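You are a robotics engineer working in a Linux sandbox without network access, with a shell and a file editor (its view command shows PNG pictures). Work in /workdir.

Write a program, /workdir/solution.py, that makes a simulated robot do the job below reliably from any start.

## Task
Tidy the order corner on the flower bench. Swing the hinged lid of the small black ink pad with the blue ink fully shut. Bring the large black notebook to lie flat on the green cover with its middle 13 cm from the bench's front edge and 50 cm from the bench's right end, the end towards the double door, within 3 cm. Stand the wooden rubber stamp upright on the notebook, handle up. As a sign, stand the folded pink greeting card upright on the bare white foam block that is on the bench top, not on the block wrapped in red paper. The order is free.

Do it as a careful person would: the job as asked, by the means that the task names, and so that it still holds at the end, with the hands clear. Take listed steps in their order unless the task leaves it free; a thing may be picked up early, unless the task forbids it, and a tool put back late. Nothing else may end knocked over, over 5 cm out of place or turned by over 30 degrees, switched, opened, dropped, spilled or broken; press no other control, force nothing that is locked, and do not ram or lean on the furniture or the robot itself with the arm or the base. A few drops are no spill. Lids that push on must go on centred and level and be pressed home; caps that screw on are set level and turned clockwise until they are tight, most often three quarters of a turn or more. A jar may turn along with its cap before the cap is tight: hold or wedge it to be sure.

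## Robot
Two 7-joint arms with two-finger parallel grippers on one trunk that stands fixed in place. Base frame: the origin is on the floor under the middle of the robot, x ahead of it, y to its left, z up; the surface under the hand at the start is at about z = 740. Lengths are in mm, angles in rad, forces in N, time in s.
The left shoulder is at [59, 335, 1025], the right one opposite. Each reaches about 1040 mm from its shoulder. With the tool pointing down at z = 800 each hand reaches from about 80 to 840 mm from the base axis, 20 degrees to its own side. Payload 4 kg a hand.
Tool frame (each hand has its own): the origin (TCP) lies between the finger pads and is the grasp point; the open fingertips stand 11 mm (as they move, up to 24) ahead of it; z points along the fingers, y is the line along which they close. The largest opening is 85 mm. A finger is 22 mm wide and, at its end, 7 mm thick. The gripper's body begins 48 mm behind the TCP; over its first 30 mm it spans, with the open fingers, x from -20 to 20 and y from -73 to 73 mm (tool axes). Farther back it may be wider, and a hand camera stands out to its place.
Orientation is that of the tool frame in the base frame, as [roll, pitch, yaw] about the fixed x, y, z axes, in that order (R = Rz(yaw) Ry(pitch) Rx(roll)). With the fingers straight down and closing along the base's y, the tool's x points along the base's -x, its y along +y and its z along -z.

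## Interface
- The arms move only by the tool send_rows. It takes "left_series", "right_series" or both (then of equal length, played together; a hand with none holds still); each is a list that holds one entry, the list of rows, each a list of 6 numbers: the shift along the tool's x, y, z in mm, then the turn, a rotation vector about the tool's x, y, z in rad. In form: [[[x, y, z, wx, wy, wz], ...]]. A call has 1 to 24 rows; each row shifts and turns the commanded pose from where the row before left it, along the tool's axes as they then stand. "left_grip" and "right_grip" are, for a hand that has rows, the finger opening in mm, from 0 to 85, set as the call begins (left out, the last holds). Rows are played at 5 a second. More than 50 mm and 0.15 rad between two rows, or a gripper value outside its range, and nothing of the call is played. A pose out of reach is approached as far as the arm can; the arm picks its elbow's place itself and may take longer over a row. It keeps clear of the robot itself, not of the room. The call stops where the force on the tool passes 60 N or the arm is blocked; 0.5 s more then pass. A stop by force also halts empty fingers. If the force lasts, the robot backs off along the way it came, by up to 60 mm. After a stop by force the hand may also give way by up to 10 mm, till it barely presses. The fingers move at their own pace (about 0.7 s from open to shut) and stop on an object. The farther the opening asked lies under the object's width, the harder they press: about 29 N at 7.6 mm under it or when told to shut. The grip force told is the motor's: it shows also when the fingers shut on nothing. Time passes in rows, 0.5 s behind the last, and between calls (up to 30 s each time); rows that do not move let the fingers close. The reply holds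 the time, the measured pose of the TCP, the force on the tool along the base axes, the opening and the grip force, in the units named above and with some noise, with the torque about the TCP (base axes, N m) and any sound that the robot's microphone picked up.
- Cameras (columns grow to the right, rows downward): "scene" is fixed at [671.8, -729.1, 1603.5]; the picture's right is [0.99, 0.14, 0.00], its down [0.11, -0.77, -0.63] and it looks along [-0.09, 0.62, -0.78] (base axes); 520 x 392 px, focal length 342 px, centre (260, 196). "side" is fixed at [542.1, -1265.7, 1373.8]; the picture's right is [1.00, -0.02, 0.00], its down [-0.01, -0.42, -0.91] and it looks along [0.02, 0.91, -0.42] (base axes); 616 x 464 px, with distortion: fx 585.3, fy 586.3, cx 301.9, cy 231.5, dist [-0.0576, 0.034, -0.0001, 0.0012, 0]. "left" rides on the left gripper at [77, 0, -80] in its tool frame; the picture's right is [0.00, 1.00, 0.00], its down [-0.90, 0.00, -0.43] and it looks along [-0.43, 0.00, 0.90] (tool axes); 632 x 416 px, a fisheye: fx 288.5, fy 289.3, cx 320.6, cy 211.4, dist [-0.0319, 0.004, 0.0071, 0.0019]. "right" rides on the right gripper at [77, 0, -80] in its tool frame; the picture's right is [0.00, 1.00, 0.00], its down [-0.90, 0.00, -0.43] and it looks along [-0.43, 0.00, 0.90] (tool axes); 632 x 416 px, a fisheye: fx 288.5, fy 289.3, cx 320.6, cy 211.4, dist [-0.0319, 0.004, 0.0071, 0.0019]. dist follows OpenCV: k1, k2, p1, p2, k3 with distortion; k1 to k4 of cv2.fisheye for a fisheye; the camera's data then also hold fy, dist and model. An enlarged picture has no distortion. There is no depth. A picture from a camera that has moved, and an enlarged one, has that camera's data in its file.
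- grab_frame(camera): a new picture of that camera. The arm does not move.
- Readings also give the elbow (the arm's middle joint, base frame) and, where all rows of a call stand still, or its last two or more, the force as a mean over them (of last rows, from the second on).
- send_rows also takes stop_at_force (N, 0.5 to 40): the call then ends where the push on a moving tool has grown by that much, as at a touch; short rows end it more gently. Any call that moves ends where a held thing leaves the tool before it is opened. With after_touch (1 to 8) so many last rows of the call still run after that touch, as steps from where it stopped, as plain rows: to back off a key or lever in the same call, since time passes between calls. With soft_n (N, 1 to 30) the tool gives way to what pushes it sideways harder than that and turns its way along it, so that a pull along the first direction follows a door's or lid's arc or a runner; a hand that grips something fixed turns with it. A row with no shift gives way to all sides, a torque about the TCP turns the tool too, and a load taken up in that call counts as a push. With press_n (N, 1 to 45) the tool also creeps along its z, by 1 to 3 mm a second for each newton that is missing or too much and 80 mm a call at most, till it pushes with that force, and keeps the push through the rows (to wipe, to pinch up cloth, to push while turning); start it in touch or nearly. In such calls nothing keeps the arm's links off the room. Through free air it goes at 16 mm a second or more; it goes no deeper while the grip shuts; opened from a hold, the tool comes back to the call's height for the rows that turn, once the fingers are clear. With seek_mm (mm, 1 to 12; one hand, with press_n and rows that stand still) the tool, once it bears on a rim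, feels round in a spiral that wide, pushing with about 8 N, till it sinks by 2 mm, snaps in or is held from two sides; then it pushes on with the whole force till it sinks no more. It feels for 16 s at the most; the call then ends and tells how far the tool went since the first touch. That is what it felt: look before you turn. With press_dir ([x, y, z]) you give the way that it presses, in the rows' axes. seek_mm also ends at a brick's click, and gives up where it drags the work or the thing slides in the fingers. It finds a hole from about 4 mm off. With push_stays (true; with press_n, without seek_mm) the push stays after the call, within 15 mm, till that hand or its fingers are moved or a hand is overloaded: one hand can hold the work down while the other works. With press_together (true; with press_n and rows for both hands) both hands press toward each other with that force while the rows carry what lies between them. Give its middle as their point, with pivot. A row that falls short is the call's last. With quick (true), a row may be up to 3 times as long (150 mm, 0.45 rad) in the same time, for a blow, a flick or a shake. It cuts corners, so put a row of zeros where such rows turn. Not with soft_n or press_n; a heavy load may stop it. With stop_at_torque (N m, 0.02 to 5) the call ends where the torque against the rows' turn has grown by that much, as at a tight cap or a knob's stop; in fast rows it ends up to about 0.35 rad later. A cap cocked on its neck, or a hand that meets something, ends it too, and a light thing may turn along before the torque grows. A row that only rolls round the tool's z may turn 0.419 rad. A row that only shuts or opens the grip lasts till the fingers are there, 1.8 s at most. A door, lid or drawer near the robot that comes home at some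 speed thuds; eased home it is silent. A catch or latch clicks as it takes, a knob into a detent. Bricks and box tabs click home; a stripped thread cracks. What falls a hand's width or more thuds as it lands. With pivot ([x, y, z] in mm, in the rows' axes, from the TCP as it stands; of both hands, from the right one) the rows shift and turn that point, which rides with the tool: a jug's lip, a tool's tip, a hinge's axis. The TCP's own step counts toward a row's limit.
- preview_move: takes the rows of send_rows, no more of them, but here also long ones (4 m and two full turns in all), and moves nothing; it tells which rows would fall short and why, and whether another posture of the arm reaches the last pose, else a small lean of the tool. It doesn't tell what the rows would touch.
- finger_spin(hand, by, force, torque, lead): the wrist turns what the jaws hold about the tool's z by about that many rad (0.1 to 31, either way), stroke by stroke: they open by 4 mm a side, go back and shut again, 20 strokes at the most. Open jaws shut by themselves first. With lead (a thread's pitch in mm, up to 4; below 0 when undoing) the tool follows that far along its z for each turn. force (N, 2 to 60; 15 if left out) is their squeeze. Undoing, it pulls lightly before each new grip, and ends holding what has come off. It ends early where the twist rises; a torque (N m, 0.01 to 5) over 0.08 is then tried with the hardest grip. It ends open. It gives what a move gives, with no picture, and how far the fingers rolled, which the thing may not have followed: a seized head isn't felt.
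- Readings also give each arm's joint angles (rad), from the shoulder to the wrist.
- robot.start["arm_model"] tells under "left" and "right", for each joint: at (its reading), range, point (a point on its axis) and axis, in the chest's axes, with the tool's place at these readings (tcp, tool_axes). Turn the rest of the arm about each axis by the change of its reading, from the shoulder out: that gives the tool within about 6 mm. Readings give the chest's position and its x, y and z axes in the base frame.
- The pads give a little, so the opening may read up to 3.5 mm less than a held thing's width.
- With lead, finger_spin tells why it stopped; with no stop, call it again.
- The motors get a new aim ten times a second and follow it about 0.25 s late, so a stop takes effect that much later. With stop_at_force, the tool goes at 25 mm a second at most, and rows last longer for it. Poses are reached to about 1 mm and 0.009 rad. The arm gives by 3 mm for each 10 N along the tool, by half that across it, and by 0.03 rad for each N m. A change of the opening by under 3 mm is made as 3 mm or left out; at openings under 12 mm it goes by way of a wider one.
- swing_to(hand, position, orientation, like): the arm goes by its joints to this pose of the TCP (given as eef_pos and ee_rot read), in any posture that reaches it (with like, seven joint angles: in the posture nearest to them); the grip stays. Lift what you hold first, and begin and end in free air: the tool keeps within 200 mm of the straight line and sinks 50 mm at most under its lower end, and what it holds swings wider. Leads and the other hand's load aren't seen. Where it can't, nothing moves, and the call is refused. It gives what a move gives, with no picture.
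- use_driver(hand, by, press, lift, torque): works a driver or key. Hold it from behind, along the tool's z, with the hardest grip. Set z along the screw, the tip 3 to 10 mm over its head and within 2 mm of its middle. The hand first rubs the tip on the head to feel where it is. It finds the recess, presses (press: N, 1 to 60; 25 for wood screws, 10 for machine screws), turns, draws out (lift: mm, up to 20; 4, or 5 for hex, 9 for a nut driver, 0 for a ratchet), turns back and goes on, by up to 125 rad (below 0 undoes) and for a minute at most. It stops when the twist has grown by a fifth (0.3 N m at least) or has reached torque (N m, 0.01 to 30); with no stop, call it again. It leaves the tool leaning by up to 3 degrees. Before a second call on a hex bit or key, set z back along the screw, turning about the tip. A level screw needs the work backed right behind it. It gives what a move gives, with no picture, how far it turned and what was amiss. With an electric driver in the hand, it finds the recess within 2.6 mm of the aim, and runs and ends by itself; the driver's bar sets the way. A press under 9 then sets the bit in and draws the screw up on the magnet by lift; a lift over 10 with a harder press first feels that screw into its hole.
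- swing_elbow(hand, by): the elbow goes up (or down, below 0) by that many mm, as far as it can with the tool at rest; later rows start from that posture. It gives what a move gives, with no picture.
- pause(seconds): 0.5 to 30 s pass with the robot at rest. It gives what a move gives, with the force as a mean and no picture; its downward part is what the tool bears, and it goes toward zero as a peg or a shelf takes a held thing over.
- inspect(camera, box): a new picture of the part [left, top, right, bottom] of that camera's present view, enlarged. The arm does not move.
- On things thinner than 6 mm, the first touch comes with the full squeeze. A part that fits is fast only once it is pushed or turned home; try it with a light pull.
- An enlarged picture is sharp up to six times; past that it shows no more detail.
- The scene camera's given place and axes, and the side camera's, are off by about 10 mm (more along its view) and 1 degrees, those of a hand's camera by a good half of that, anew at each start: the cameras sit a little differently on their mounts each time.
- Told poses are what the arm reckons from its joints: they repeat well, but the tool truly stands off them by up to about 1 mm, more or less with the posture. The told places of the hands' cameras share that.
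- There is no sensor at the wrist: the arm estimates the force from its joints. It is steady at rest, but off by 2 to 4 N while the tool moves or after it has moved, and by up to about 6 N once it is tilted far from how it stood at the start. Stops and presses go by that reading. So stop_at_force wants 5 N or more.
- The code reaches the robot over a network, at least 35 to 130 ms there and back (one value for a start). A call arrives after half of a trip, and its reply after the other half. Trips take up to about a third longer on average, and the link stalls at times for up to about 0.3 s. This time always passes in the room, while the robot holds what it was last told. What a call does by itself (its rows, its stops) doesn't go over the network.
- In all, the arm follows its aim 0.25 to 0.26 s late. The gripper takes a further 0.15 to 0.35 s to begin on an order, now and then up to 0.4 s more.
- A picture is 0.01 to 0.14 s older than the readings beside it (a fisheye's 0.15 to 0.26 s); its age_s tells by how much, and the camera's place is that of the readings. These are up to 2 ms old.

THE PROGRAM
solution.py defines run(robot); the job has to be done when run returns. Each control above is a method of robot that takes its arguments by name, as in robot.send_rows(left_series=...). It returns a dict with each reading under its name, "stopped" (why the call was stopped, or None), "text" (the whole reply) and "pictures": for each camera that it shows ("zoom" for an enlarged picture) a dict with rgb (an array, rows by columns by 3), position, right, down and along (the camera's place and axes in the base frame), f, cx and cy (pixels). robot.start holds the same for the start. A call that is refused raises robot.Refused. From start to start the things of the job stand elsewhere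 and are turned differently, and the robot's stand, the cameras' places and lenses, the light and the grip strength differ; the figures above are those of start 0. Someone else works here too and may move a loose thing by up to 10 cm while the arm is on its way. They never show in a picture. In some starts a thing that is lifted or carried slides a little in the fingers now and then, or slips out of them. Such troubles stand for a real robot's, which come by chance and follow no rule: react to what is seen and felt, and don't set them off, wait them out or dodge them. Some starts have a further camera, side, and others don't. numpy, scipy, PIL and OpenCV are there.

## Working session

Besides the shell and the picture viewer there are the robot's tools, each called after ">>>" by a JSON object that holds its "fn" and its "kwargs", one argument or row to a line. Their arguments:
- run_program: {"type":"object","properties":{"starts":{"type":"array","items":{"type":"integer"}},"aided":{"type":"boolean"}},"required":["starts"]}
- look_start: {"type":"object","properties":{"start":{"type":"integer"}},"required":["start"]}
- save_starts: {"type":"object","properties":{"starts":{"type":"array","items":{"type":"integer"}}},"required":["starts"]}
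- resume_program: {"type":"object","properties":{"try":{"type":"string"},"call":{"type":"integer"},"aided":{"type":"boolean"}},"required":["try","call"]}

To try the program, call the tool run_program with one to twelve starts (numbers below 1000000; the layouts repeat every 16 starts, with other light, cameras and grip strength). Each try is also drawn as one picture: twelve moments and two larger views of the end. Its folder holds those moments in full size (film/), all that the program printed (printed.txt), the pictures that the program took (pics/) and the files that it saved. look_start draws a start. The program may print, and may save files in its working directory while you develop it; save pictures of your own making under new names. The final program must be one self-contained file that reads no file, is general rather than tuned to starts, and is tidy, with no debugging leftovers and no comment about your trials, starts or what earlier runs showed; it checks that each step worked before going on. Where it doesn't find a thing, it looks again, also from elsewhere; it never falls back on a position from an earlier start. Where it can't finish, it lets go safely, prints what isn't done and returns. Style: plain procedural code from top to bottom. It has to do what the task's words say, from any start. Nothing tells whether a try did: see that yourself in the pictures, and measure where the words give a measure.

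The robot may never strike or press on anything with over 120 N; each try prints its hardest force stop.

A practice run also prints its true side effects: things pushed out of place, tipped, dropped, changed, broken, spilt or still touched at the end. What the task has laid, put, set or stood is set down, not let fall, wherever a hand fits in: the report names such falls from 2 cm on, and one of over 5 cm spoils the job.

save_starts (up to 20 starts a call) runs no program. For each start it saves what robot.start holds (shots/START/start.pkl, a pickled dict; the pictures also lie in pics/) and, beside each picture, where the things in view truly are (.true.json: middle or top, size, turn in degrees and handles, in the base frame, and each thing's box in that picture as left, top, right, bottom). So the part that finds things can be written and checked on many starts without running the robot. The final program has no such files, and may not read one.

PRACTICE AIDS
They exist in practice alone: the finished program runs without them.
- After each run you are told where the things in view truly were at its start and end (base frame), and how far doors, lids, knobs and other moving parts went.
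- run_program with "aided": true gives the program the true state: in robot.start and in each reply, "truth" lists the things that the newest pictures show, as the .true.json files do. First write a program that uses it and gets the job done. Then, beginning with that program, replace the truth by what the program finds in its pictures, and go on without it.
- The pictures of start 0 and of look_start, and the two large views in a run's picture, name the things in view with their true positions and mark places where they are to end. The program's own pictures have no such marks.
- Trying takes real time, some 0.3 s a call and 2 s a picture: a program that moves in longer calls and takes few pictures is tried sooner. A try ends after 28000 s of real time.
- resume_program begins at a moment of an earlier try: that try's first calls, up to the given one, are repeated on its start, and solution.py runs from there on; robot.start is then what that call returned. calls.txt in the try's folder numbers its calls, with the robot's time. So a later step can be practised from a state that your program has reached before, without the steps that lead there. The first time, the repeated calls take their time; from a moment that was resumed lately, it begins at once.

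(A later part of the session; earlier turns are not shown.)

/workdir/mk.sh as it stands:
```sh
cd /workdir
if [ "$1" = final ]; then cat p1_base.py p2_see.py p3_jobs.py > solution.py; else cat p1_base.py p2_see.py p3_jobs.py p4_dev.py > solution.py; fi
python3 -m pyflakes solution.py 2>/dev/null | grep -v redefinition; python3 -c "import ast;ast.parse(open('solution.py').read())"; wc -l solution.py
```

View /workdir/v/a.png

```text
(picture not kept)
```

```bash
cd /workdir && cat p1_base.py
```

```text
"""Tidy the order corner of the flower bench.

The hand cameras are first calibrated on the bench cover. Each thing is then found by fitting
its outline to the pictures, looked at again just before it is touched, and checked afterwards.
Poses are 4 x 4 matrices in the base frame; lengths are in mm and forces in N.
"""
import cv2
import numpy as np
from scipy.optimize import least_squares
from scipy.spatial.transform import Rotation

HANDS = ("left", "right")
TABLE = 740.0                       # height of the bench top
BENCH_LENGTH, BENCH_DEPTH = 1205.0, 850.0
COVER_LENGTH, COVER_DEPTH = 905.0, 335.0    # from the right end and from the front edge
COVER_COLOUR = np.array([0.745, 1.0, 0.71])
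COVER_BRIGHTNESS = (52.0, 75.0)     # of its green in a well exposed picture
NOTEBOOK_PLACE = (130.0, 500.0)     # from the front edge and from the right end
TIP = 24.0                          # shut fingertips ahead of the TCP
CARD_WIDTH, CARD_HEIGHT, CARD_HALF_ANGLE = 105.0, 148.0, 16.0
SPINE = -CARD_WIDTH / 2 * np.cos(np.radians(CARD_HALF_ANGLE))
HINGE = (37.0, 0.0, 14.0)           # in the ink pad's frame
LID_SWEEP = [(50, 52), (-22, 50), (-37, 42), (-47, 28), (-52, 16)]  # fingertips behind and above the hinge
SIZE = {"card": (102.0, 58.0, CARD_HEIGHT), "stamp": (62.0, 32.0, 78.0), "notebook": (150.0, 210.0, 13.0),
        "foam": (120.0, 133.0, 46.0), "pad": (72.0, 110.0, 22.0), "ink": (62.0, 100.0, 14.0)}
OPENING = {"card": 20.0, "stamp": 60.0, "notebook": 0.0, "pad": 0.0}
HOLD = {"card": (0.5, 2.2), "stamp": (24.0, 36.0)}      # finger gaps of a good grip
CARRY_HEIGHT = {"card": 28.0, "stamp": 20.0}           # above what they pass over
SAFE_HEIGHT = TABLE + CARD_HEIGHT + 27
GOOD_FIT = 0.75

W = {}      # the robot, its latest readings and all that has been measured


# ---------------------------------------------------------------- poses

def shift(x=0.0, y=0.0, z=0.0):
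    pose = np.eye(4)
    pose[:3, 3] = x, y, z
    return pose


def spin(vector):
    pose = np.eye(4)
    pose[:3, :3] = cv2.Rodrigues(np.asarray(vector, float))[0]
    return pose


def turn(axis, degrees):
    return spin(np.eye(3)["xyz".index(axis)] * np.radians(degrees))


def apply(pose, points):
    return np.asarray(points, float) @ np.swapaxes(pose[..., :3, :3], -1, -2) + (
        pose[..., None, :3, 3] if pose.ndim > 2 else pose[:3, 3])


def pointing(heading, tilt=0.0, roll=0.0):
    """Fingers down, leaning towards the heading; roll 0 has the camera behind them, 180 ahead."""
    return turn("z", heading) @ turn("y", 180 - tilt) @ turn("z", roll)


def turn_between(a, b):
    return Rotation.from_matrix(a[:3, :3].T @ b[:3, :3]).as_rotvec()


def apart(a, b):
    """The distance and the angle in degrees between two poses."""
    return np.linalg.norm(a[:3, 3] - b[:3, 3]), np.degrees(np.linalg.norm(turn_between(a, b)))


def offset(a, b):
    """The level distance between two poses."""
    return np.linalg.norm((a - b)[:2, 3])


def line(a, b, count):
    """Evenly spaced poses that lead from a to b."""
    vector = turn_between(a, b)
    return [shift(*(s * (b[:3, 3] - a[:3, 3]))) @ a @ spin(s * vector) for s in np.arange(1, count + 1) / count]


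def heading_of(pose):
    return np.degrees(np.arctan2(pose[1, 0], pose[0, 0]))


def lean_of(pose):
    return np.degrees(np.arccos(np.clip(pose[2, 2], -1, 1)))


def fallen(pose):
    return lean_of(pose) > 20


def on_bench(points):
    """Points as distances from the bench's front edge and right end, and height above its top."""
    return apply(np.linalg.inv(W["bench"]), points)


def middle(name, pose):
    return apply(pose, (0, 0, SIZE[name][2] / 2))


# ---------------------------------------------------------------- arm model and clearances

def arm_model(start, hand):
    model = start["arm_model"][hand]
    chest = shift(*start["chest position"])
    chest[:3, :3] = Rotation.from_matrix(np.transpose(start["chest axes"])).as_matrix()
    tool = shift(*model["tcp"])
    tool[:3, :3] = Rotation.from_matrix(np.transpose(model["tool_axes"])).as_matrix()
    axes = np.array(model["axis"]) @ chest[:3, :3].T
    return {"at": np.array(model["at"]), "range": np.array(model["range"]), "point": apply(chest, model["point"]),
            "axis": axes / np.linalg.norm(axes, axis=1, keepdims=True), "tool": chest @ tool}


def forward(hand, joints):
    """Tool poses, joint places and joint axes for rows of joint angles."""
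    arm = W["arm"][hand]
    pose = np.tile(np.eye(4), (len(joints), 1, 1))
    step = pose.copy()
    places, axes = np.zeros((2, len(joints), 7, 3))
    for i, (point, axis) in enumerate(zip(arm["point"], arm["axis"])):
        places[:, i], axes[:, i] = pose[:, :3, :3] @ point + pose[:, :3, 3], pose[:, :3, :3] @ axis
        cross = np.cross(np.eye(3), axis)
        angle = (joints[:, i] - arm["at"][i])[:, None, None]
        step[:, :3, :3] = np.eye(3) + np.sin(angle) * cross + (1 - np.cos(angle)) * (cross @ cross)
        step[:, :3, 3] = point - step[:, :3, :3] @ point
        pose = pose @ step
    return pose @ arm["tool"], places, axes


def solve(hand, joints, targets, rounds):
    """Reach the targets by the least joint motion, as the arm does. Gives angles and the miss."""
    for i in range(rounds + 1):
        pose, places, axes = forward(hand, joints)
        twist = Rotation.from_matrix(targets[:, :3, :3] @ np.swapaxes(pose[:, :3, :3], 1, 2)).as_rotvec()
        error = np.hstack([(targets[:, :3, 3] - pose[:, :3, 3]) / 1000, twist])
        if i == rounds:
            return joints, np.linalg.norm(error, axis=1)
        columns = np.concatenate([np.cross(axes, pose[:, None, :3, 3] - places) / 1000, axes], axis=2)
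        normal = np.swapaxes(columns, 1, 2) @ columns + 1e-4 * np.eye(6)
        change = (columns @ np.linalg.solve(normal, error[..., None]))[..., 0]
        joints = joints + change / np.maximum(1, np.abs(change).max(axis=1, keepdims=True) / 0.4)


def joint_margin(hand, joints):
    """How far the joints are from their ends; a nearly straight elbow counts as an end."""
    low, high = W["arm"][hand]["range"].T
    return np.minimum(np.minimum(joints - low, high - joints).min(axis=-1), joints[..., 3] - 0.25)


def postures(hand, targets):
    """Elbow-up postures that reach the targets, and for each the index of its target."""
    seeds = np.array([[-0.4 * swivel, 0.6, swivel, 1.4, 0.0, bend, roll]
                      for swivel in (-0.5, 0.2) for bend in (1.1, -0.7) for roll in (-1.6, 1.6)])
    index = np.repeat(np.arange(len(targets)), len(seeds))
    joints, miss = solve(hand, np.tile(seeds, (len(targets), 1)), targets[index], 25)
    joints = (joints + np.pi) % (2 * np.pi) - np.pi
    good = (miss < 1e-3) & (joint_margin(hand, joints) > 0.1) & (np.abs(joints[:, [0, 2]]).max(axis=1) < 1.7)
    _, first = np.unique(np.column_stack([index, np.round(joints / 0.4)])[good], axis=0, return_index=True)
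    return index[good][first], joints[good][first]


def hand_balls(gap):
    """Balls (x, y, z, radius) that cover the hand in its own frame; the first ten are the fingers."""
    tip = TIP - 13 * (gap / 85) ** 2
    fingers = [(x, side * (gap / 2 + y), z, radius) for side in (-1, 1) for x, y, z, radius in
               [(-7.5, 3.5, tip - 3.5, 3.5), (7.5, 3.5, tip - 3.5, 3.5), (0, 3.5, tip - 14, 11),
                (0, 5, tip - 32, 12), (0, 16, tip - 56, 20)]]
    body = [(0, side * (32 + gap / 5), -66, 24) for side in (-1, 1)] + [
        (0, 0, -72, 26), (0, 0, -115, 42), (0, 0, -160, 42), (0, 0, -210, 42), (0, 0, -260, 48),
        (82, 0, -95, 26), (58, 0, -115, 18), (58, -25, -150, 28), (58, 25, -150, 28), (-45, 0, -105, 30)]
    return np.array(fingers + body)


def arm_balls(hand, joints, gap):
    """Centres and radii of balls that cover the hand, forearm and upper arm."""
    pose, places, _ = forward(hand, joints)
    balls = hand_balls(gap)
    links = [places[:, a] + s * (places[:, b] - places[:, a])
             for a, b in ((5, 3), (3, 1)) for s in (0, 0.2, 0.4, 0.6)]
    centres = np.concatenate([apply(pose, balls[:, :3]), np.stack(links, axis=1)], axis=1)
    return centres, np.r_[balls[:, 3], np.full(len(links), 55.0)]


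def box_distance(points, pose, low, high):
    local = apply(np.linalg.inv(pose), points)
    outside = np.maximum(np.array(low) - local, local - np.array(high))
    return np.linalg.norm(np.maximum(outside, 0), axis=-1) + np.minimum(outside.max(axis=-1), 0)


def thing_box(name):
    x, y, z = SIZE[name]
    if name == "pad" and W["lid angle"]:
        return W["things"][name], (-x / 2, -y / 2, 0), (x / 2 + 40, y / 2, 90)
    return W["things"][name], (-x / 2, -y / 2, 0), (x / 2, y / 2, z)


def tray_box():
    return W["bench"], (COVER_DEPTH, 0, 0), (BENCH_DEPTH, COVER_LENGTH + 30, 16)


def room_boxes():
    """The walls, the tray with its paper, the flowers and the robot's own beam."""
    bench = W["bench"]
    return [(bench, (-900, BENCH_LENGTH, -900), (2000, 2000, 2000)),
            (bench, (BENCH_DEPTH, -900, -900), (2000, 2000, 2000)),
            tray_box(),
            (bench, (470, 290, 0), (BENCH_DEPTH, 480, 55)),
            (bench, (490, 480, 0), (BENCH_DEPTH, 735, 100)),
            (bench, (585, 450, 0), (BENCH_DEPTH, COVER_LENGTH, 200)),
            (np.eye(4), (-150, -430, 0), (140, 430, 905))]


def clearance(hand, joints, gap, touched=None, held=None):
    """The arm's least distance from everything. Fingers at work may touch their thing and come close to others."""
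    centres, radii = arm_balls(hand, joints, gap)
    fingers = np.arange(len(radii)) < 10
    room = box_distance(centres, W["bench"], (0, 0, -200), (BENCH_DEPTH, BENCH_LENGTH, 0))
    room = room + (10 * fingers if touched else 0)
    for box in room_boxes():
        room = np.minimum(room, box_distance(centres, *box))
    for name in W["things"]:
        if name != held:
            leeway = 1000 if name == touched else 6 if touched else 0
            room = np.minimum(room, box_distance(centres, *thing_box(name)) + leeway * fingers)
    other = other_hand(hand)
    others, other_radii = arm_balls(other, joints_of(other)[None], gap_of(other))
    for centre, radius in zip(others[0, 10:], other_radii[10:]):
        room = np.minimum(room, np.linalg.norm(centres - centre, axis=-1) - radius - 25)
    for side in HANDS:
        column = np.linalg.norm(centres[:, :-8] - W["arm"][side]["point"][1] + (0, 0, 40), axis=-1) - 85
        room[:, :-8] = np.minimum(room[:, :-8], column)
    return (room - radii).min(axis=1)


def headroom(hand, joints, gap):
    """How far the arm is above the height that loose things reach, wherever they stand."""
    centres, radii = arm_balls(hand, joints, gap)
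    return (centres[..., 2] - radii).min(axis=1) - TABLE - CARD_HEIGHT


def raised(pose):
    """The tool pose, lifted until the whole hand is at the safe height."""
    balls = hand_balls(0)
    return shift(z=max(0, SAFE_HEIGHT - (apply(pose, balls[:, :3])[:, 2] - balls[:, 3]).min())) @ pose


def follow(hand, joints, paths, gap, touched, held=None):
    """Play paths of tool poses on the model. Gives the end postures and a cost, infinite where one fails."""
    joints, margin, room = joints.copy(), joint_margin(hand, joints), np.full(len(joints), 200.0)
    for k in range(paths.shape[1]):
        live = np.flatnonzero((margin > 0.08) & (room > 6))
        if len(live):
            after, miss = solve(hand, joints[live], paths[live, k], 3)
            smooth = (miss < 2e-3) & (np.abs(after - joints[live]).max(axis=1) < 0.7)
            margin[live] = np.minimum(margin[live], np.where(smooth, joint_margin(hand, after), -1))
            room[live] = np.minimum(room[live], clearance(hand, after, gap, touched, held))
            joints[live] = after
    cost = 0.4 / np.clip(margin, 0.01, 0.5) + 20 / np.clip(room, 1, 50)
    return joints, np.where((margin > 0.08) & (room > 6), cost, np.inf)


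# ---------------------------------------------------------------- moving

def other_hand(hand):
    return HANDS[hand == "left"]


def joints_of(hand):
    return np.array(W["reading"][hand + "_joint angles"], float)


def gap_of(hand):
    return float(W["reading"][hand + "_finger_gap"])


def pose_of(hand):
    pose = shift(*W["reading"][hand + "_eef_pos"])
    pose[:3, :3] = Rotation.from_euler("xyz", W["reading"][hand + "_ee_rot"]).as_matrix()
    return pose


def call(control, **arguments):
    reply = getattr(W["robot"], control)(**arguments)
    W["reading"].update(reply)
    return reply


def require(condition, trouble):
    if not condition:
        raise RuntimeError(trouble)


def move(hand, path, step=25.0, **options):
    """Lead the tool through a list of poses and let it settle. Gives the reason if it was stopped."""
    at, rows = pose_of(hand), []
    for goal in path:
        distance, angle = apart(at, goal)
        for pose in line(at, goal, int(max(distance / step, angle / 6)) + 1):
            rows.append([*map(float, apply(np.linalg.inv(at), pose[:3, 3])), *map(float, turn_between(at, pose))])
            at = pose
    rows += [[0.0] * 6] * 2
    for first in range(0, len(rows), 24):
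        stopped = call("send_rows", **{hand + "_series": [rows[first:first + 24]]}, **options)["stopped"]
        if stopped:
            return stopped
    return None


def reach(hand, path, step=25.0, **options):
    """A move that has to arrive."""
    stopped = move(hand, path, step, **options)
    require(not stopped, f"the {hand} hand was stopped: {stopped}")
    distance, angle = apart(pose_of(hand), path[-1])
    require(distance < 15 and angle < 5, f"the {hand} hand fell short by {distance:.0f} mm and {angle:.0f} degrees")


def set_grip(hand, opening):
    call("send_rows", **{hand + "_series": [[[0.0] * 6] * 4], hand + "_grip": float(opening)})


def route(hand, goal):
    """A clear way through joint space to the goal posture, straight or by one posture between."""
    start, gap = joints_of(hand), gap_of(hand)
    scatter = np.random.default_rng(0).normal(size=(90, 7)) * np.linspace(0, 0.6, 90)[:, None]
    between = (start + goal) / 2 + scatter
    between[1::2, :6] += (W["arm"][hand]["at"][:6] - (start + goal)[:6] / 2) * 0.7
    share = np.linspace(0, 1, 13)[None, :, None]
    ways = np.concatenate([start + share * (between[:, None] - start),
                           between[:, None] + share * (goal - between[:, None])], axis=1)
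    room = np.minimum(clearance(hand, ways.reshape(-1, 7), gap),
                      headroom(hand, ways.reshape(-1, 7), gap) + 15).reshape(len(ways), -1)
    progress = np.linspace(0, 1, ways.shape[1])
    wanted = np.minimum(35, np.minimum(room[0, 0] - 3 + 150 * progress, room[0, -1] - 3 + 150 * (1 - progress)))
    lack = np.maximum(wanted - room, 0).max(axis=1)
    cost = np.linalg.norm(between - start, axis=1) + np.linalg.norm(goal - between, axis=1) + lack / 4
    cost[(lack > 20) | (room.min(axis=1) < min(5, room[0, 0] - 3)) | (joint_margin(hand, between) < 0.03)] = np.inf
    best = int(np.argmin(cost))
    return None if np.isinf(cost[best]) else [goal] if best == 0 else [between[best], goal]


def travel(hand, goals, costs):
    """Swing the empty hand to the cheapest posture that has a clear way. Gives that posture's index."""
    costs = costs + 0.2 * (np.abs(goals - joints_of(hand)) * (1, 1, 1, 1, 0.5, 0.5, 0.25)).sum(axis=1)
    costs = costs + W["dice"].uniform(0, 0.3 * W["troubles"], len(costs))
    way = None
    for best in np.argsort(costs)[:min(20, np.isfinite(costs).sum())]:
        way = route(hand, goals[best])
        if way:
            break
    require(way, f"no clear way for the {hand} hand")
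    for posture in way:
        start = joints_of(hand)
        legs = int(np.max(np.abs(posture - start) / (0.7, 0.7, 0.7, 0.7, 1.2, 1.2, 2.0))) + 1
        for leg in range(1, legs + 1):
            joints = start + (posture - start) * leg / legs
            pose = forward(hand, joints[None])[0][0]
            reply = call("swing_to", hand=hand, position=pose[:3, 3].tolist(), like=joints.tolist(),
                         orientation=Rotation.from_matrix(pose[:3, :3]).as_euler("xyz").tolist())
            require(not reply["stopped"], f"the {hand} hand was stopped: {reply['stopped']}")
    call("pause", seconds=0.5)
    return best


def place_hand(hand, poses, costs=0.0):
    """Bring the empty hand to one of these poses in free air."""
    poses = np.array(poses)
    index, joints = postures(hand, poses)
    require(len(index), f"the {hand} hand does not reach there")
    room = np.minimum(clearance(hand, joints, gap_of(hand)), headroom(hand, joints, gap_of(hand)) + 15)
    costs = (costs + np.zeros(len(poses)))[index] + 0.2 / np.minimum(joint_margin(hand, joints), 0.5)
    travel(hand, joints, np.where(room > 30, costs + 60 / np.clip(room, 30, 90), np.inf))


def park(hand):
    """Put a hand high over its own side of the bench's front edge."""
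    place = shift(390, 330 if hand == "left" else -400, 1090)
    if apart(pose_of(hand), place)[0] > 30:
        place_hand(hand, [place @ pointing(heading) for heading in range(0, 360, 45)])
```

```bash
cd /workdir && cat p2_see.py
```

```text
# ---------------------------------------------------------------- cameras

def project(view, points):
    local = (np.asarray(points, float) - view["pose"][:3, 3]) @ view["pose"][:3, :3]
    radius = np.hypot(local[..., 0], local[..., 1]) + 1e-9
    angle = np.minimum(np.arctan2(radius, local[..., 2]), 1.5)
    bent = angle * np.polyval([*view["dist"][::-1], 1], angle ** 2)
    return local[..., :2] * (bent / radius)[..., None] * view["focal"] + view["centre"]


def cast(view, pixels, height):
    """Where the rays of these pixels meet a level plane; far away if they do not."""
    flat = (np.asarray(pixels, float) - view["centre"]) / view["focal"]
    bent = np.hypot(flat[..., 0], flat[..., 1]) + 1e-9
    angle = bent
    for _ in range(5):
        angle = bent / np.polyval([*view["dist"][::-1], 1], angle ** 2)
    rays = np.concatenate([flat * (np.sin(angle) / bent)[..., None], np.cos(angle)[..., None]], axis=-1)
    rays = rays @ view["pose"][:3, :3].T
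    return view["pose"][:3, 3] + rays * ((height - view["pose"][2, 3]) / np.minimum(rays[..., 2], -1e-3))[..., None]


def picture(hand):
    """A picture from a hand's camera, with masks of its lens circle and of where the arms may be."""
    shot = call("grab_frame", camera=hand)["pictures"][hand]
    told = shift(*shot["position"])
    told[:3, :3] = Rotation.from_matrix(np.column_stack([shot["right"], shot["down"], shot["along"]])).as_matrix()
    view = {"hand": hand, "rgb": np.asarray(shot["rgb"], np.float32), "told": told, "dist": np.array(shot["dist"]),
            "focal": np.array([shot["f"], shot["fy"]]), "centre": np.array([shot["cx"], shot["cy"]])}
    view = mounted(view, W["mount"][hand])
    view["pixels"] = np.dstack(np.indices(view["rgb"].shape[:2])[::-1])
    view["lens"] = np.linalg.norm((view["pixels"] - view["centre"]) / view["focal"], axis=-1) < 1.05
    arms = np.zeros(view["lens"].shape, np.uint8)
    around = np.array([(x, y, z) for x in (-1, 0, 1) for y in (-1, 0, 1) for z in (-1, 0, 1) if x or y or z])
    around = around / np.linalg.norm(around, axis=1, keepdims=True)
    for side in HANDS:
        centres, radii = arm_balls(side, joints_of(side)[None], gap_of(side))
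        for centre, radius in list(zip(centres[0], radii))[:13 if side == hand else None]:
            if (centre - told[:3, 3]) @ told[:3, 2] > 0:
                rim = project(view, centre + around * (1.15 * radius + 7))
                cv2.fillConvexPoly(arms, cv2.convexHull(rim.astype(np.int32)), 1)
    view["arms"] = arms > 0
    return view


def mounted(view, mount):
    """The view with its camera shifted (mm) and turned (mm at a distance of 300) on its mount."""
    return dict(view, pose=view["told"] @ shift(*mount[:3]) @ spin(mount[3:] / 300))


def from_above(view, corner, size):
    """The view as a map of the bench top at 1 mm a pixel, rows along x, and where that map is valid."""
    grid = np.dstack([*np.indices(size), np.zeros(size)])
    pixels = project(view, apply(corner, grid)).astype(np.float32)
    valid = cv2.remap((view["lens"] & ~view["arms"]).astype(np.float32), pixels, None, cv2.INTER_LINEAR) > 0.99
    return cv2.remap(view["rgb"], pixels, None, cv2.INTER_LINEAR), valid


def grey_balance(view):
    """Colour gains that turn the gripper, which fills the bottom of the picture, grey."""
    gripper = view["arms"] & view["lens"] & (view["pixels"][..., 1] > 0.9 * len(view["rgb"]))
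    seen = cv2.blur(view["rgb"], (5, 5))[gripper] + 1
    return np.median(seen[:, 1:2] / seen, axis=0)


def cover_mask(hand, top):
    red, green, blue = cv2.split(cv2.GaussianBlur(top * W["gain"][hand], (0, 0), 5))
    return (green * green > 1.4 * red * blue) & (green > 1.08 * red) & (green > 1.08 * blue)


def matched_patches(views, reach_mm, half=32):
    """Pairs of pixels (view, view, pixel, pixel) that show the same patch of the cover's pattern."""
    corner = shift(280, np.mean([view["pose"][1, 3] for view in views]) - 340, TABLE)
    maps, pairs, edge = [], [], half + reach_mm
    for view in views:
        top, valid = from_above(view, corner, (520, 680))
        grey = np.log(top[..., 0] + top[..., 1] + 30)
        usable = cv2.blur((valid & cover_mask(view["hand"], top)).astype(np.float32), (2 * half + 1,) * 2) > 0.96
        maps.append((cv2.GaussianBlur(grey, (0, 0), 1) - cv2.GaussianBlur(grey, (0, 0), 12), usable))
    for i, j in zip(*np.triu_indices(len(views), 1)):
        for x, y in np.argwhere((maps[i][1] & maps[j][1])[edge:-edge:28, edge:-edge:28]) * 28 + edge:
            likeness = cv2.matchTemplate(maps[j][0][x - edge:x + edge + 1, y - edge:y + edge + 1],
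                                         maps[i][0][x - half:x + half + 1, y - half:y + half + 1],
                                         cv2.TM_CCOEFF_NORMED)
            u, v = np.unravel_index(likeness.argmax(), likeness.shape)
            if likeness[u, v] > 0.6 and 0 < min(u, v) and max(u, v) < 2 * reach_mm:
                fine = [(c - a) / (4 * b - 2 * a - 2 * c + 1e-9)
                        for a, b, c in (likeness[u - 1:u + 2, v], likeness[u, v - 1:v + 2])]
                found = (x + u + fine[0] - reach_mm, y + v + fine[1] - reach_mm, 0)
                pairs.append((i, j, *project(views[i], apply(corner, (x, y, 0))),
                              *project(views[j], apply(corner, found))))
    return np.array(pairs).reshape(-1, 6)


def mount_misfit(mount, views, pairs):
    places = np.zeros((2, len(pairs), 3))
    for i, view in enumerate(views):
        for k in (0, 1):
            rows = pairs[:, k] == i
            places[k, rows] = cast(mounted(view, mount), pairs[rows, 2 + 2 * k:4 + 2 * k], TABLE)
    return np.r_[(places[0] - places[1])[:, :2].ravel(), mount / 10]


def calibrate(hand, views):
    """Find how the camera sits on its mount, its colour cast and exposure, from overlapping views of the cover."""
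    mount = np.zeros(6)
    for reach_mm in (28, 12, 5):
        pairs = matched_patches([mounted(view, mount) for view in views], reach_mm)
        if len(pairs) < 15:
            return False
        for scale in (4, 1):
            result = least_squares(mount_misfit, mount, args=(views, pairs), loss="cauchy", f_scale=scale)
            mount = result.x
    agreeing = pairs[np.hypot(*result.fun[:-6].reshape(-1, 2).T) < 2.5]
    if len(agreeing) < 0.8 * len(pairs) or len(np.unique(agreeing[:, :2], axis=0)) < 3:
        return False
    seen = np.array([cv2.blur(views[int(i)]["rgb"], (21, 21))[int(v), int(u)] for i, _, u, v, _, _ in agreeing[::3]])
    level = np.median(seen[:, 1])
    gain = COVER_COLOUR / np.median(seen / seen[:, 1:2], axis=0) * np.clip(level, *COVER_BRIGHTNESS) / level
    W["gain"][hand] = gain.astype(np.float32)
    W["mount"][hand] = mount
    return True


def colours(hand, rgb):
    """Hue in degrees, saturation and brightness, with the camera's cast taken out and clipped highlights filled in."""
    balanced = rgb * W["gain"][hand] / 255
    balanced = np.where(rgb > 245, balanced.max(axis=-1, keepdims=True), balanced)
    return cv2.split(cv2.cvtColor(balanced, cv2.COLOR_RGB2HSV))


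def opened(mask, width):
    disc = cv2.getStructuringElement(cv2.MORPH_ELLIPSE, (width, width))
    return cv2.morphologyEx(mask.astype(np.uint8), cv2.MORPH_OPEN, disc) > 0


def rough_bench(views):
    """The frame of the green cover's front right corner, x into the bench and y along it."""
    corner, green = shift(250, -750, TABLE), False
    for view in views:
        top, valid = from_above(view, corner, (560, 1300))
        green = green | (valid & cover_mask(view["hand"], top))
    _, labels, stats, _ = cv2.connectedComponentsWithStats(opened(green, 25).astype(np.uint8))
    spots = np.argwhere((labels > 0) & (stats[labels, cv2.CC_STAT_AREA] > 20000))
    require(len(spots) > 100000, "the green cover is not in view")
    box = cv2.boxPoints(cv2.minAreaRect(spots.astype(np.float32)))
    front = box[np.argsort(box[:, 0])[:2]]
    right, left = front[np.argsort(front[:, 1])]
    return corner @ shift(*right) @ turn("z", np.degrees(np.arctan2(*(right - left) * (1, -1))))


def rim_edge(brown, valid):
    """Points (along, across) where the brown rim ends, going up the rows from the cover's side."""
    points = []
    for column in range(0, brown.shape[1] - 8, 8):
        profile = brown[:, column:column + 8].mean(axis=1) > 0.5
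        rows = np.flatnonzero(np.convolve(profile, np.ones(4), "same") == 4)
        if len(rows) and valid[:, column:column + 8].all():
            outside = np.flatnonzero(~profile[:rows[-1]])
            if len(outside) and 5 < rows[-1] - outside[-1] < 22:
                points.append((column + 3.5, outside[-1] + 0.5))
    return points


def measure_bench(views):
    """The frame of the bench's front right corner, from the outer edges of its wooden rim."""
    corner = rough_bench(views) @ shift(-40, -40)
    front, end = [], []
    for view in views:
        top, valid = from_above(view, corner, (340, 920))
        hue, saturation, _ = colours(view["hand"], cv2.GaussianBlur(top, (0, 0), 0.8))
        brown = (hue > 8) & (hue < 32) & (saturation > 0.36)
        front += rim_edge(brown[:60], valid[:60])
        end += rim_edge(brown.T[:60], valid.T[:60])
    require(len(front) > 30 and len(end) > 12, "the bench's edges are not in view")
    front, end = np.array(front), np.array(end)
    x, y, slope = least_squares(
        lambda p: np.r_[front[:, 1] - p[0] + p[2] * (front[:, 0] - p[1]), end[:, 1] - p[1] - p[2] * (end[:, 0] - p[0])],
        [np.median(front[:, 1]), np.median(end[:, 1]), 0], loss="cauchy", x_scale=(1, 1, 0.003)).x
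    return corner @ shift(x, y) @ turn("z", np.degrees(slope))


# ---------------------------------------------------------------- finding things by their outlines

def polygon(corners, pieces=6):
    corners = np.array(corners, float)
    return np.concatenate([np.linspace(a, b, pieces, endpoint=False)
                           for a, b in zip(corners, np.roll(corners, -1, axis=0))])


def box_faces(x, y, bottom, top):
    ring = [(-x / 2, -y / 2), (x / 2, -y / 2), (x / 2, y / 2), (-x / 2, y / 2)]
    sides = [[(*a, bottom), (*b, bottom), (*b, top), (*a, top)] for a, b in zip(ring, ring[1:] + ring[:1])]
    return [polygon(face) for face in sides + [[(*a, top) for a in ring]]]


def card_panel(side):
    """A panel's frame: the origin at the foot of the spine, x towards its free edge."""
    return shift(SPINE) @ turn("z", side * CARD_HALF_ANGLE)


def stamp_faces():
    profile = [(8.5, 18), (8, 35), (16, 57), (15, 69), (7.5, 78)]
    section = [(r, 0, z) for r, z in profile] + [(-r, 0, z) for r, z in profile[::-1]]
    circle = np.linspace(0, 2 * np.pi, 16, endpoint=False)
    return (box_faces(62, 32, 1, 18) + [apply(turn("z", angle), section) for angle in range(0, 180, 30)]
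            + [np.column_stack([r * np.cos(circle), r * np.sin(circle), np.full(16, z)]) for r, z in profile[2:]])


def lid_faces(angle):
    return [apply(shift(*HINGE) @ turn("y", angle) @ shift(-36), face) for face in box_faces(72, 110, 0, 8)]


def foot(name, pose):
    """The height of a thing's lowest point."""
    return apply(pose, np.concatenate(FACES[name]))[:, 2].min() if lean_of(pose) > 1 else pose[2, 3]


def at_rest(name, tipped):
    """The pose of a thing that lies, tipped in this way, around the origin on the plane z = 0."""
    pose = tipped @ shift(z=-SIZE[name][2] / 2)
    return shift(z=-foot(name, pose)) @ pose


FACES = {
    "card": [apply(card_panel(side), polygon([(0, 0, 0), (CARD_WIDTH, 0, 0), (CARD_WIDTH, 0, CARD_HEIGHT),
                                              (0, 0, CARD_HEIGHT)], 10)) for side in (-1, 1)],
    "stamp": stamp_faces(),
    "notebook": box_faces(150, 210, 0, 13),
    "foam": box_faces(120, 133, 0, 46),
    "pad": box_faces(72, 110, 0, 22),
    "ink": [polygon([(-31, -50, 12), (31, -50, 12), (31, 50, 12), (-31, 50, 12)])],
}
LABELLED_FACES = FACES["stamp"][0:4:2]     # the stamp's long sides bear labels, which look grey in the shade
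FALLEN = {
    "card": [at_rest("card", turn("x", 90) @ turn("z", CARD_HALF_ANGLE)), at_rest("card", turn("y", 90))],
    "stamp": [at_rest("stamp", turn("x", 90)), at_rest("stamp", turn("y", 108))],
}


def evidence(view, name):
    """Per pixel: above 0 where it looks like the thing, below 0 where not, 0 where it cannot be told."""
    if name in view:
        return view[name]
    hue, saturation, value = colours(view["hand"], cv2.GaussianBlur(view["rgb"], (0, 0), 0.7))
    depth, length, _ = np.moveaxis(on_bench(cast(view, view["pixels"], TABLE)), -1, 0)
    cover = (depth > 12) & (depth < COVER_DEPTH) & (length > 16) & (length < COVER_LENGTH)
    plain = cover | ((length > COVER_LENGTH + 30) | ((depth < 0) & (length > 100)))
    grey = (saturation < 0.22) | (saturation * value < 0.035)
    pink = (hue > 320) & (saturation > 0.22) & (value * saturation > 0.05)
    pink |= (hue > 290) & (saturation > 0.1) & (value > 0.72)      # colours pale in strong light
    pink &= (hue < 357) & (saturation < 0.72)
    unknown = ~view["lens"] | (view["arms"] & grey)
    dot = int(1500 / max(130, view["pose"][2, 3] - TABLE)) | 1
    if name == "card":
        like = pink
    elif name == "stamp":
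        wood = np.where(value > 0.25, np.abs(hue - 37) < 13, (np.abs(hue - 36) < 9) & (value > 0.07))
        wood &= (saturation > 0.27) & (saturation < 0.74)
        wood |= (value > 0.8) & (np.abs(hue - 44) < 20) & (saturation > 0.2)
        rubber = ((hue > 345) | (hue < 25)) & (saturation > 0.45) & (value > 0.1) & cover & ~pink
        label = ~opened(~((saturation < 0.3) & (value > 0.62) & cover), 2 * dot + 1)
        like, unknown = opened(wood | rubber | label, dot + 2), unknown | label
    elif name == "ink":
        like = (hue > 210) & (hue < 250) & (saturation > 0.35) & (value > 0.2)
    elif name == "foam":
        like = (saturation < 0.2) & (value > 0.68)
        unknown, plain = unknown | pink | ((saturation < 0.3) & ~like), True
    else:
        like = opened(grey & (value > 0.13), dot)
        unknown = unknown | ~cover
    for other, pose in W["things"].items():
        if name in ("notebook", "pad") and other in ("stamp", "card"):
            unknown = unknown | (outline(view, FACES[other], pose, 3) & ~like)
        if name == "ink" and other == "pad":
            unknown = unknown | (outline(view, lid_faces(W["lid angle"]), pose, 3) & ~like)
        if name == other == "stamp":
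            unknown = unknown | (outline(view, LABELLED_FACES, pose, 1) & (saturation < 0.3) & ~like)
    view[name] = np.where(unknown, 0, np.where(like, np.where(plain, 1, 0.5), -1)).astype(np.float32)
    return view[name]


def drawn(view, faces, pose):
    """The faces as a small mask, and the part of the picture that it lies on."""
    pixels = project(view, apply(pose, np.concatenate(faces)))
    limit = view["lens"].shape[::-1]
    low = np.clip(pixels.min(axis=0), 0, np.subtract(limit, 1)).astype(int)
    high = np.clip(pixels.max(axis=0) + 2, low + 1, limit).astype(int)
    mask = np.zeros((high - low)[::-1], np.uint8)
    corners, first = np.round((pixels - low) * 8).astype(np.int32), 0
    for face in faces:
        cv2.fillPoly(mask, [corners[first:first + len(face)]], 1, shift=3)
        first += len(face)
    return mask > 0, np.s_[low[1]:high[1], low[0]:high[0]]


def outline(view, faces, pose, grown=0):
    mask = np.zeros(view["lens"].shape, np.uint8)
    small, part = drawn(view, faces, pose)
    mask[part] = small
    return cv2.dilate(mask, np.ones((3, 3), np.uint8), iterations=grown) > 0


def overlap(name, views, pose):
    total = 0.0
    for view in views:
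        mask, part = drawn(view, FACES[name], pose)
        total += evidence(view, name)[part][mask].sum()
    return total


def likeness(name, views, pose):
    """From 0 to 1: how well the thing at this pose fills its outline and ends at it; -1 if it is hidden."""
    filled = inside = spilt = ring = 0
    for view in views:
        signs, shape = evidence(view, name), outline(view, FACES[name], pose)
        band = outline(view, FACES[name], pose, 7) & ~outline(view, FACES[name], pose, 2)
        core = cv2.erode(shape.astype(np.uint8), np.ones((3, 3), np.uint8)) > 0
        filled, inside = filled + (signs[core] > 0).sum(), inside + (signs[core] != 0).sum()
        spilt, ring = spilt + (signs[band] == 1).sum(), ring + (np.abs(signs[band]) == 1).sum()
    return -1.0 if inside < 120 or ring < 60 else filled / inside * (1 - spilt / ring)


def climb(score, count, step, finest):
    """The numbers, starting from zeros, at which the score is highest."""
    moves = np.vstack([np.eye(count)] + [np.eye(count)[i] + sign * np.eye(count)[j]
                                        for i in range(count) for j in range(i) for sign in (-1, 1)])
    best = np.zeros(count)
    top = score(best)
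    for _ in range(40):
        before = top
        for change in np.vstack([moves, -moves]) * step:
            value = score(best + change)
            if value > top:
                best, top = best + change, value
        if top == before:
            step /= 2
        if step < finest:
            break
    return best


def fit(name, views, pose, step=4.0, finest=0.5, askew=False):
    """Slide and turn a resting thing until its outline fits best; one that may lie askew is also tipped."""
    centre = middle(name, pose)
    cost = sum(outline(view, FACES[name], pose).sum() for view in views) / 800 if askew else 0

    def placed(p):
        x, y, about_z, z, about_x, about_y = np.r_[p, 0, 0, 0][:6]
        turned = spin(np.array([about_x, about_y, about_z]) * 2 / max(SIZE[name][:2]))
        return shift(*(centre + (x, y, z))) @ turned @ shift(*-centre) @ pose

    return placed(climb(lambda p: overlap(name, views, placed(p)) - cost * np.linalg.norm(p[3:]),
                        6 if askew else 3, step, finest))


def support(name, point):
    """The height of what a card or stamp rests on at this place."""
    for below in ("foam", "notebook", "pad") if name in FALLEN else ():
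        if below in W["things"] and box_distance((*point[:2], TABLE + 5), *thing_box(below)) < 0:
            return TABLE + SIZE[below][2]
    return TABLE


def settled(name, pose):
    """The pose, raised or lowered until the thing rests on what is under it."""
    return shift(z=support(name, middle(name, pose)) - foot(name, pose)) @ pose


def may_be_at(name, point):
    """Whether a point is where that thing can be: on the bench's front part, or behind it and left of the paper."""
    depth, length, _ = on_bench(point)
    in_front = -40 < depth < COVER_DEPTH - 10 and -30 < length < BENCH_LENGTH + 40
    behind = 280 < depth < 650 and 520 < length < BENCH_LENGTH + 40
    return {"foam": behind, "card": in_front or behind}.get(name, in_front)


def sightings(name, view):
    """Centres of the picture's largest blobs that may be the thing, as pixels."""
    signs, face, found = evidence(view, name), np.prod(sorted(SIZE[name])[1:]), {}
    for mask in (signs > 0, signs == 1):
        _, _, stats, centres = cv2.connectedComponentsWithStats(mask.astype(np.uint8))
        for area, pixel in zip(stats[1:, cv2.CC_STAT_AREA], centres[1:]):
            point = cast(view, pixel, TABLE + SIZE[name][2] / 2)
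            seen = area * (np.linalg.norm(point - view["pose"][:3, 3]) / view["focal"][0]) ** 2
            if 0.1 * face < seen < 2 * face and may_be_at(name, point):
                if all(np.linalg.norm(pixel - other) > 8 for other in found):
                    found[tuple(pixel)] = seen
    return sorted(found, key=found.get, reverse=True)[:4]


def detect(name, views, rests=(np.eye(4),)):
    """The best fitting pose of a thing anywhere in the views, and its likeness."""
    guesses = []
    for view in views:
        for pixel in sightings(name, view):
            for rest in rests:
                height = middle(name, rest)[2]
                floor = support(name, cast(view, pixel, TABLE + height))
                x, y, _ = cast(view, pixel, floor + height)
                circle = 360 if name == "card" or fallen(rest) else 180
                for heading in range(0, circle, 30):
                    pose = fit(name, [view], shift(x, y, floor) @ turn("z", heading) @ rest, 12.0, 5.0)
                    if may_be_at(name, middle(name, pose)):
                        guesses.append((overlap(name, views, pose), len(guesses), pose))
    best = (None, 0.0)
    for _, _, pose in sorted(guesses, reverse=True)[:6]:
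        pose = fit(name, views, settled(name, fit(name, views, pose)), 2.0)
        if fallen(pose):
            pose = fit(name, views, pose, askew=True)
        if may_be_at(name, middle(name, pose)):
            best = max(best, (pose, likeness(name, views, pose)), key=lambda entry: entry[1])
    return best


def open_lid(views, pose):
    """The ink pad's pose with its x axis towards the black lid, and how far that lid stands open."""
    options = [(pad, angle) for pad in (pose, pose @ turn("z", 180)) for angle in range(50, 151, 10)]
    darkness = np.zeros(len(options))
    for view in views:
        _, saturation, value = colours(view["hand"], cv2.blur(view["rgb"], (5, 5)))
        black = ((saturation < 0.2) | (saturation * value < 0.04)) & (value < 0.7)
        signs = np.where(black, 1, -1) * (view["lens"] & ~view["arms"])
        darkness += [signs[outline(view, lid_faces(angle), pad)].sum() for pad, angle in options]
    return options[np.argmax(darkness)]
```

```bash
cd /workdir && cp p1_base.py old/p1_base_032.py && cp p2_see.py old/p2_see_032.py && cp p3_jobs.py old/p3_jobs_032.py && sh mk.sh final && awk 'length>120{print FILENAME": "FNR": "length}' solution.py; grep -n -i -E "truth|open\(|pickle|trace|FORCED|print\(|start [0-9]|run [0-9]" solution.py; md5sum solution.py
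```

```text
1348 solution.py
1303:        print(f"{step.__name__}: {trouble}")
1348:    print("Not done: " + "; ".join(left) if left else "All done.")
2608388ea4354fe827ad35e7b8474500  solution.py
```

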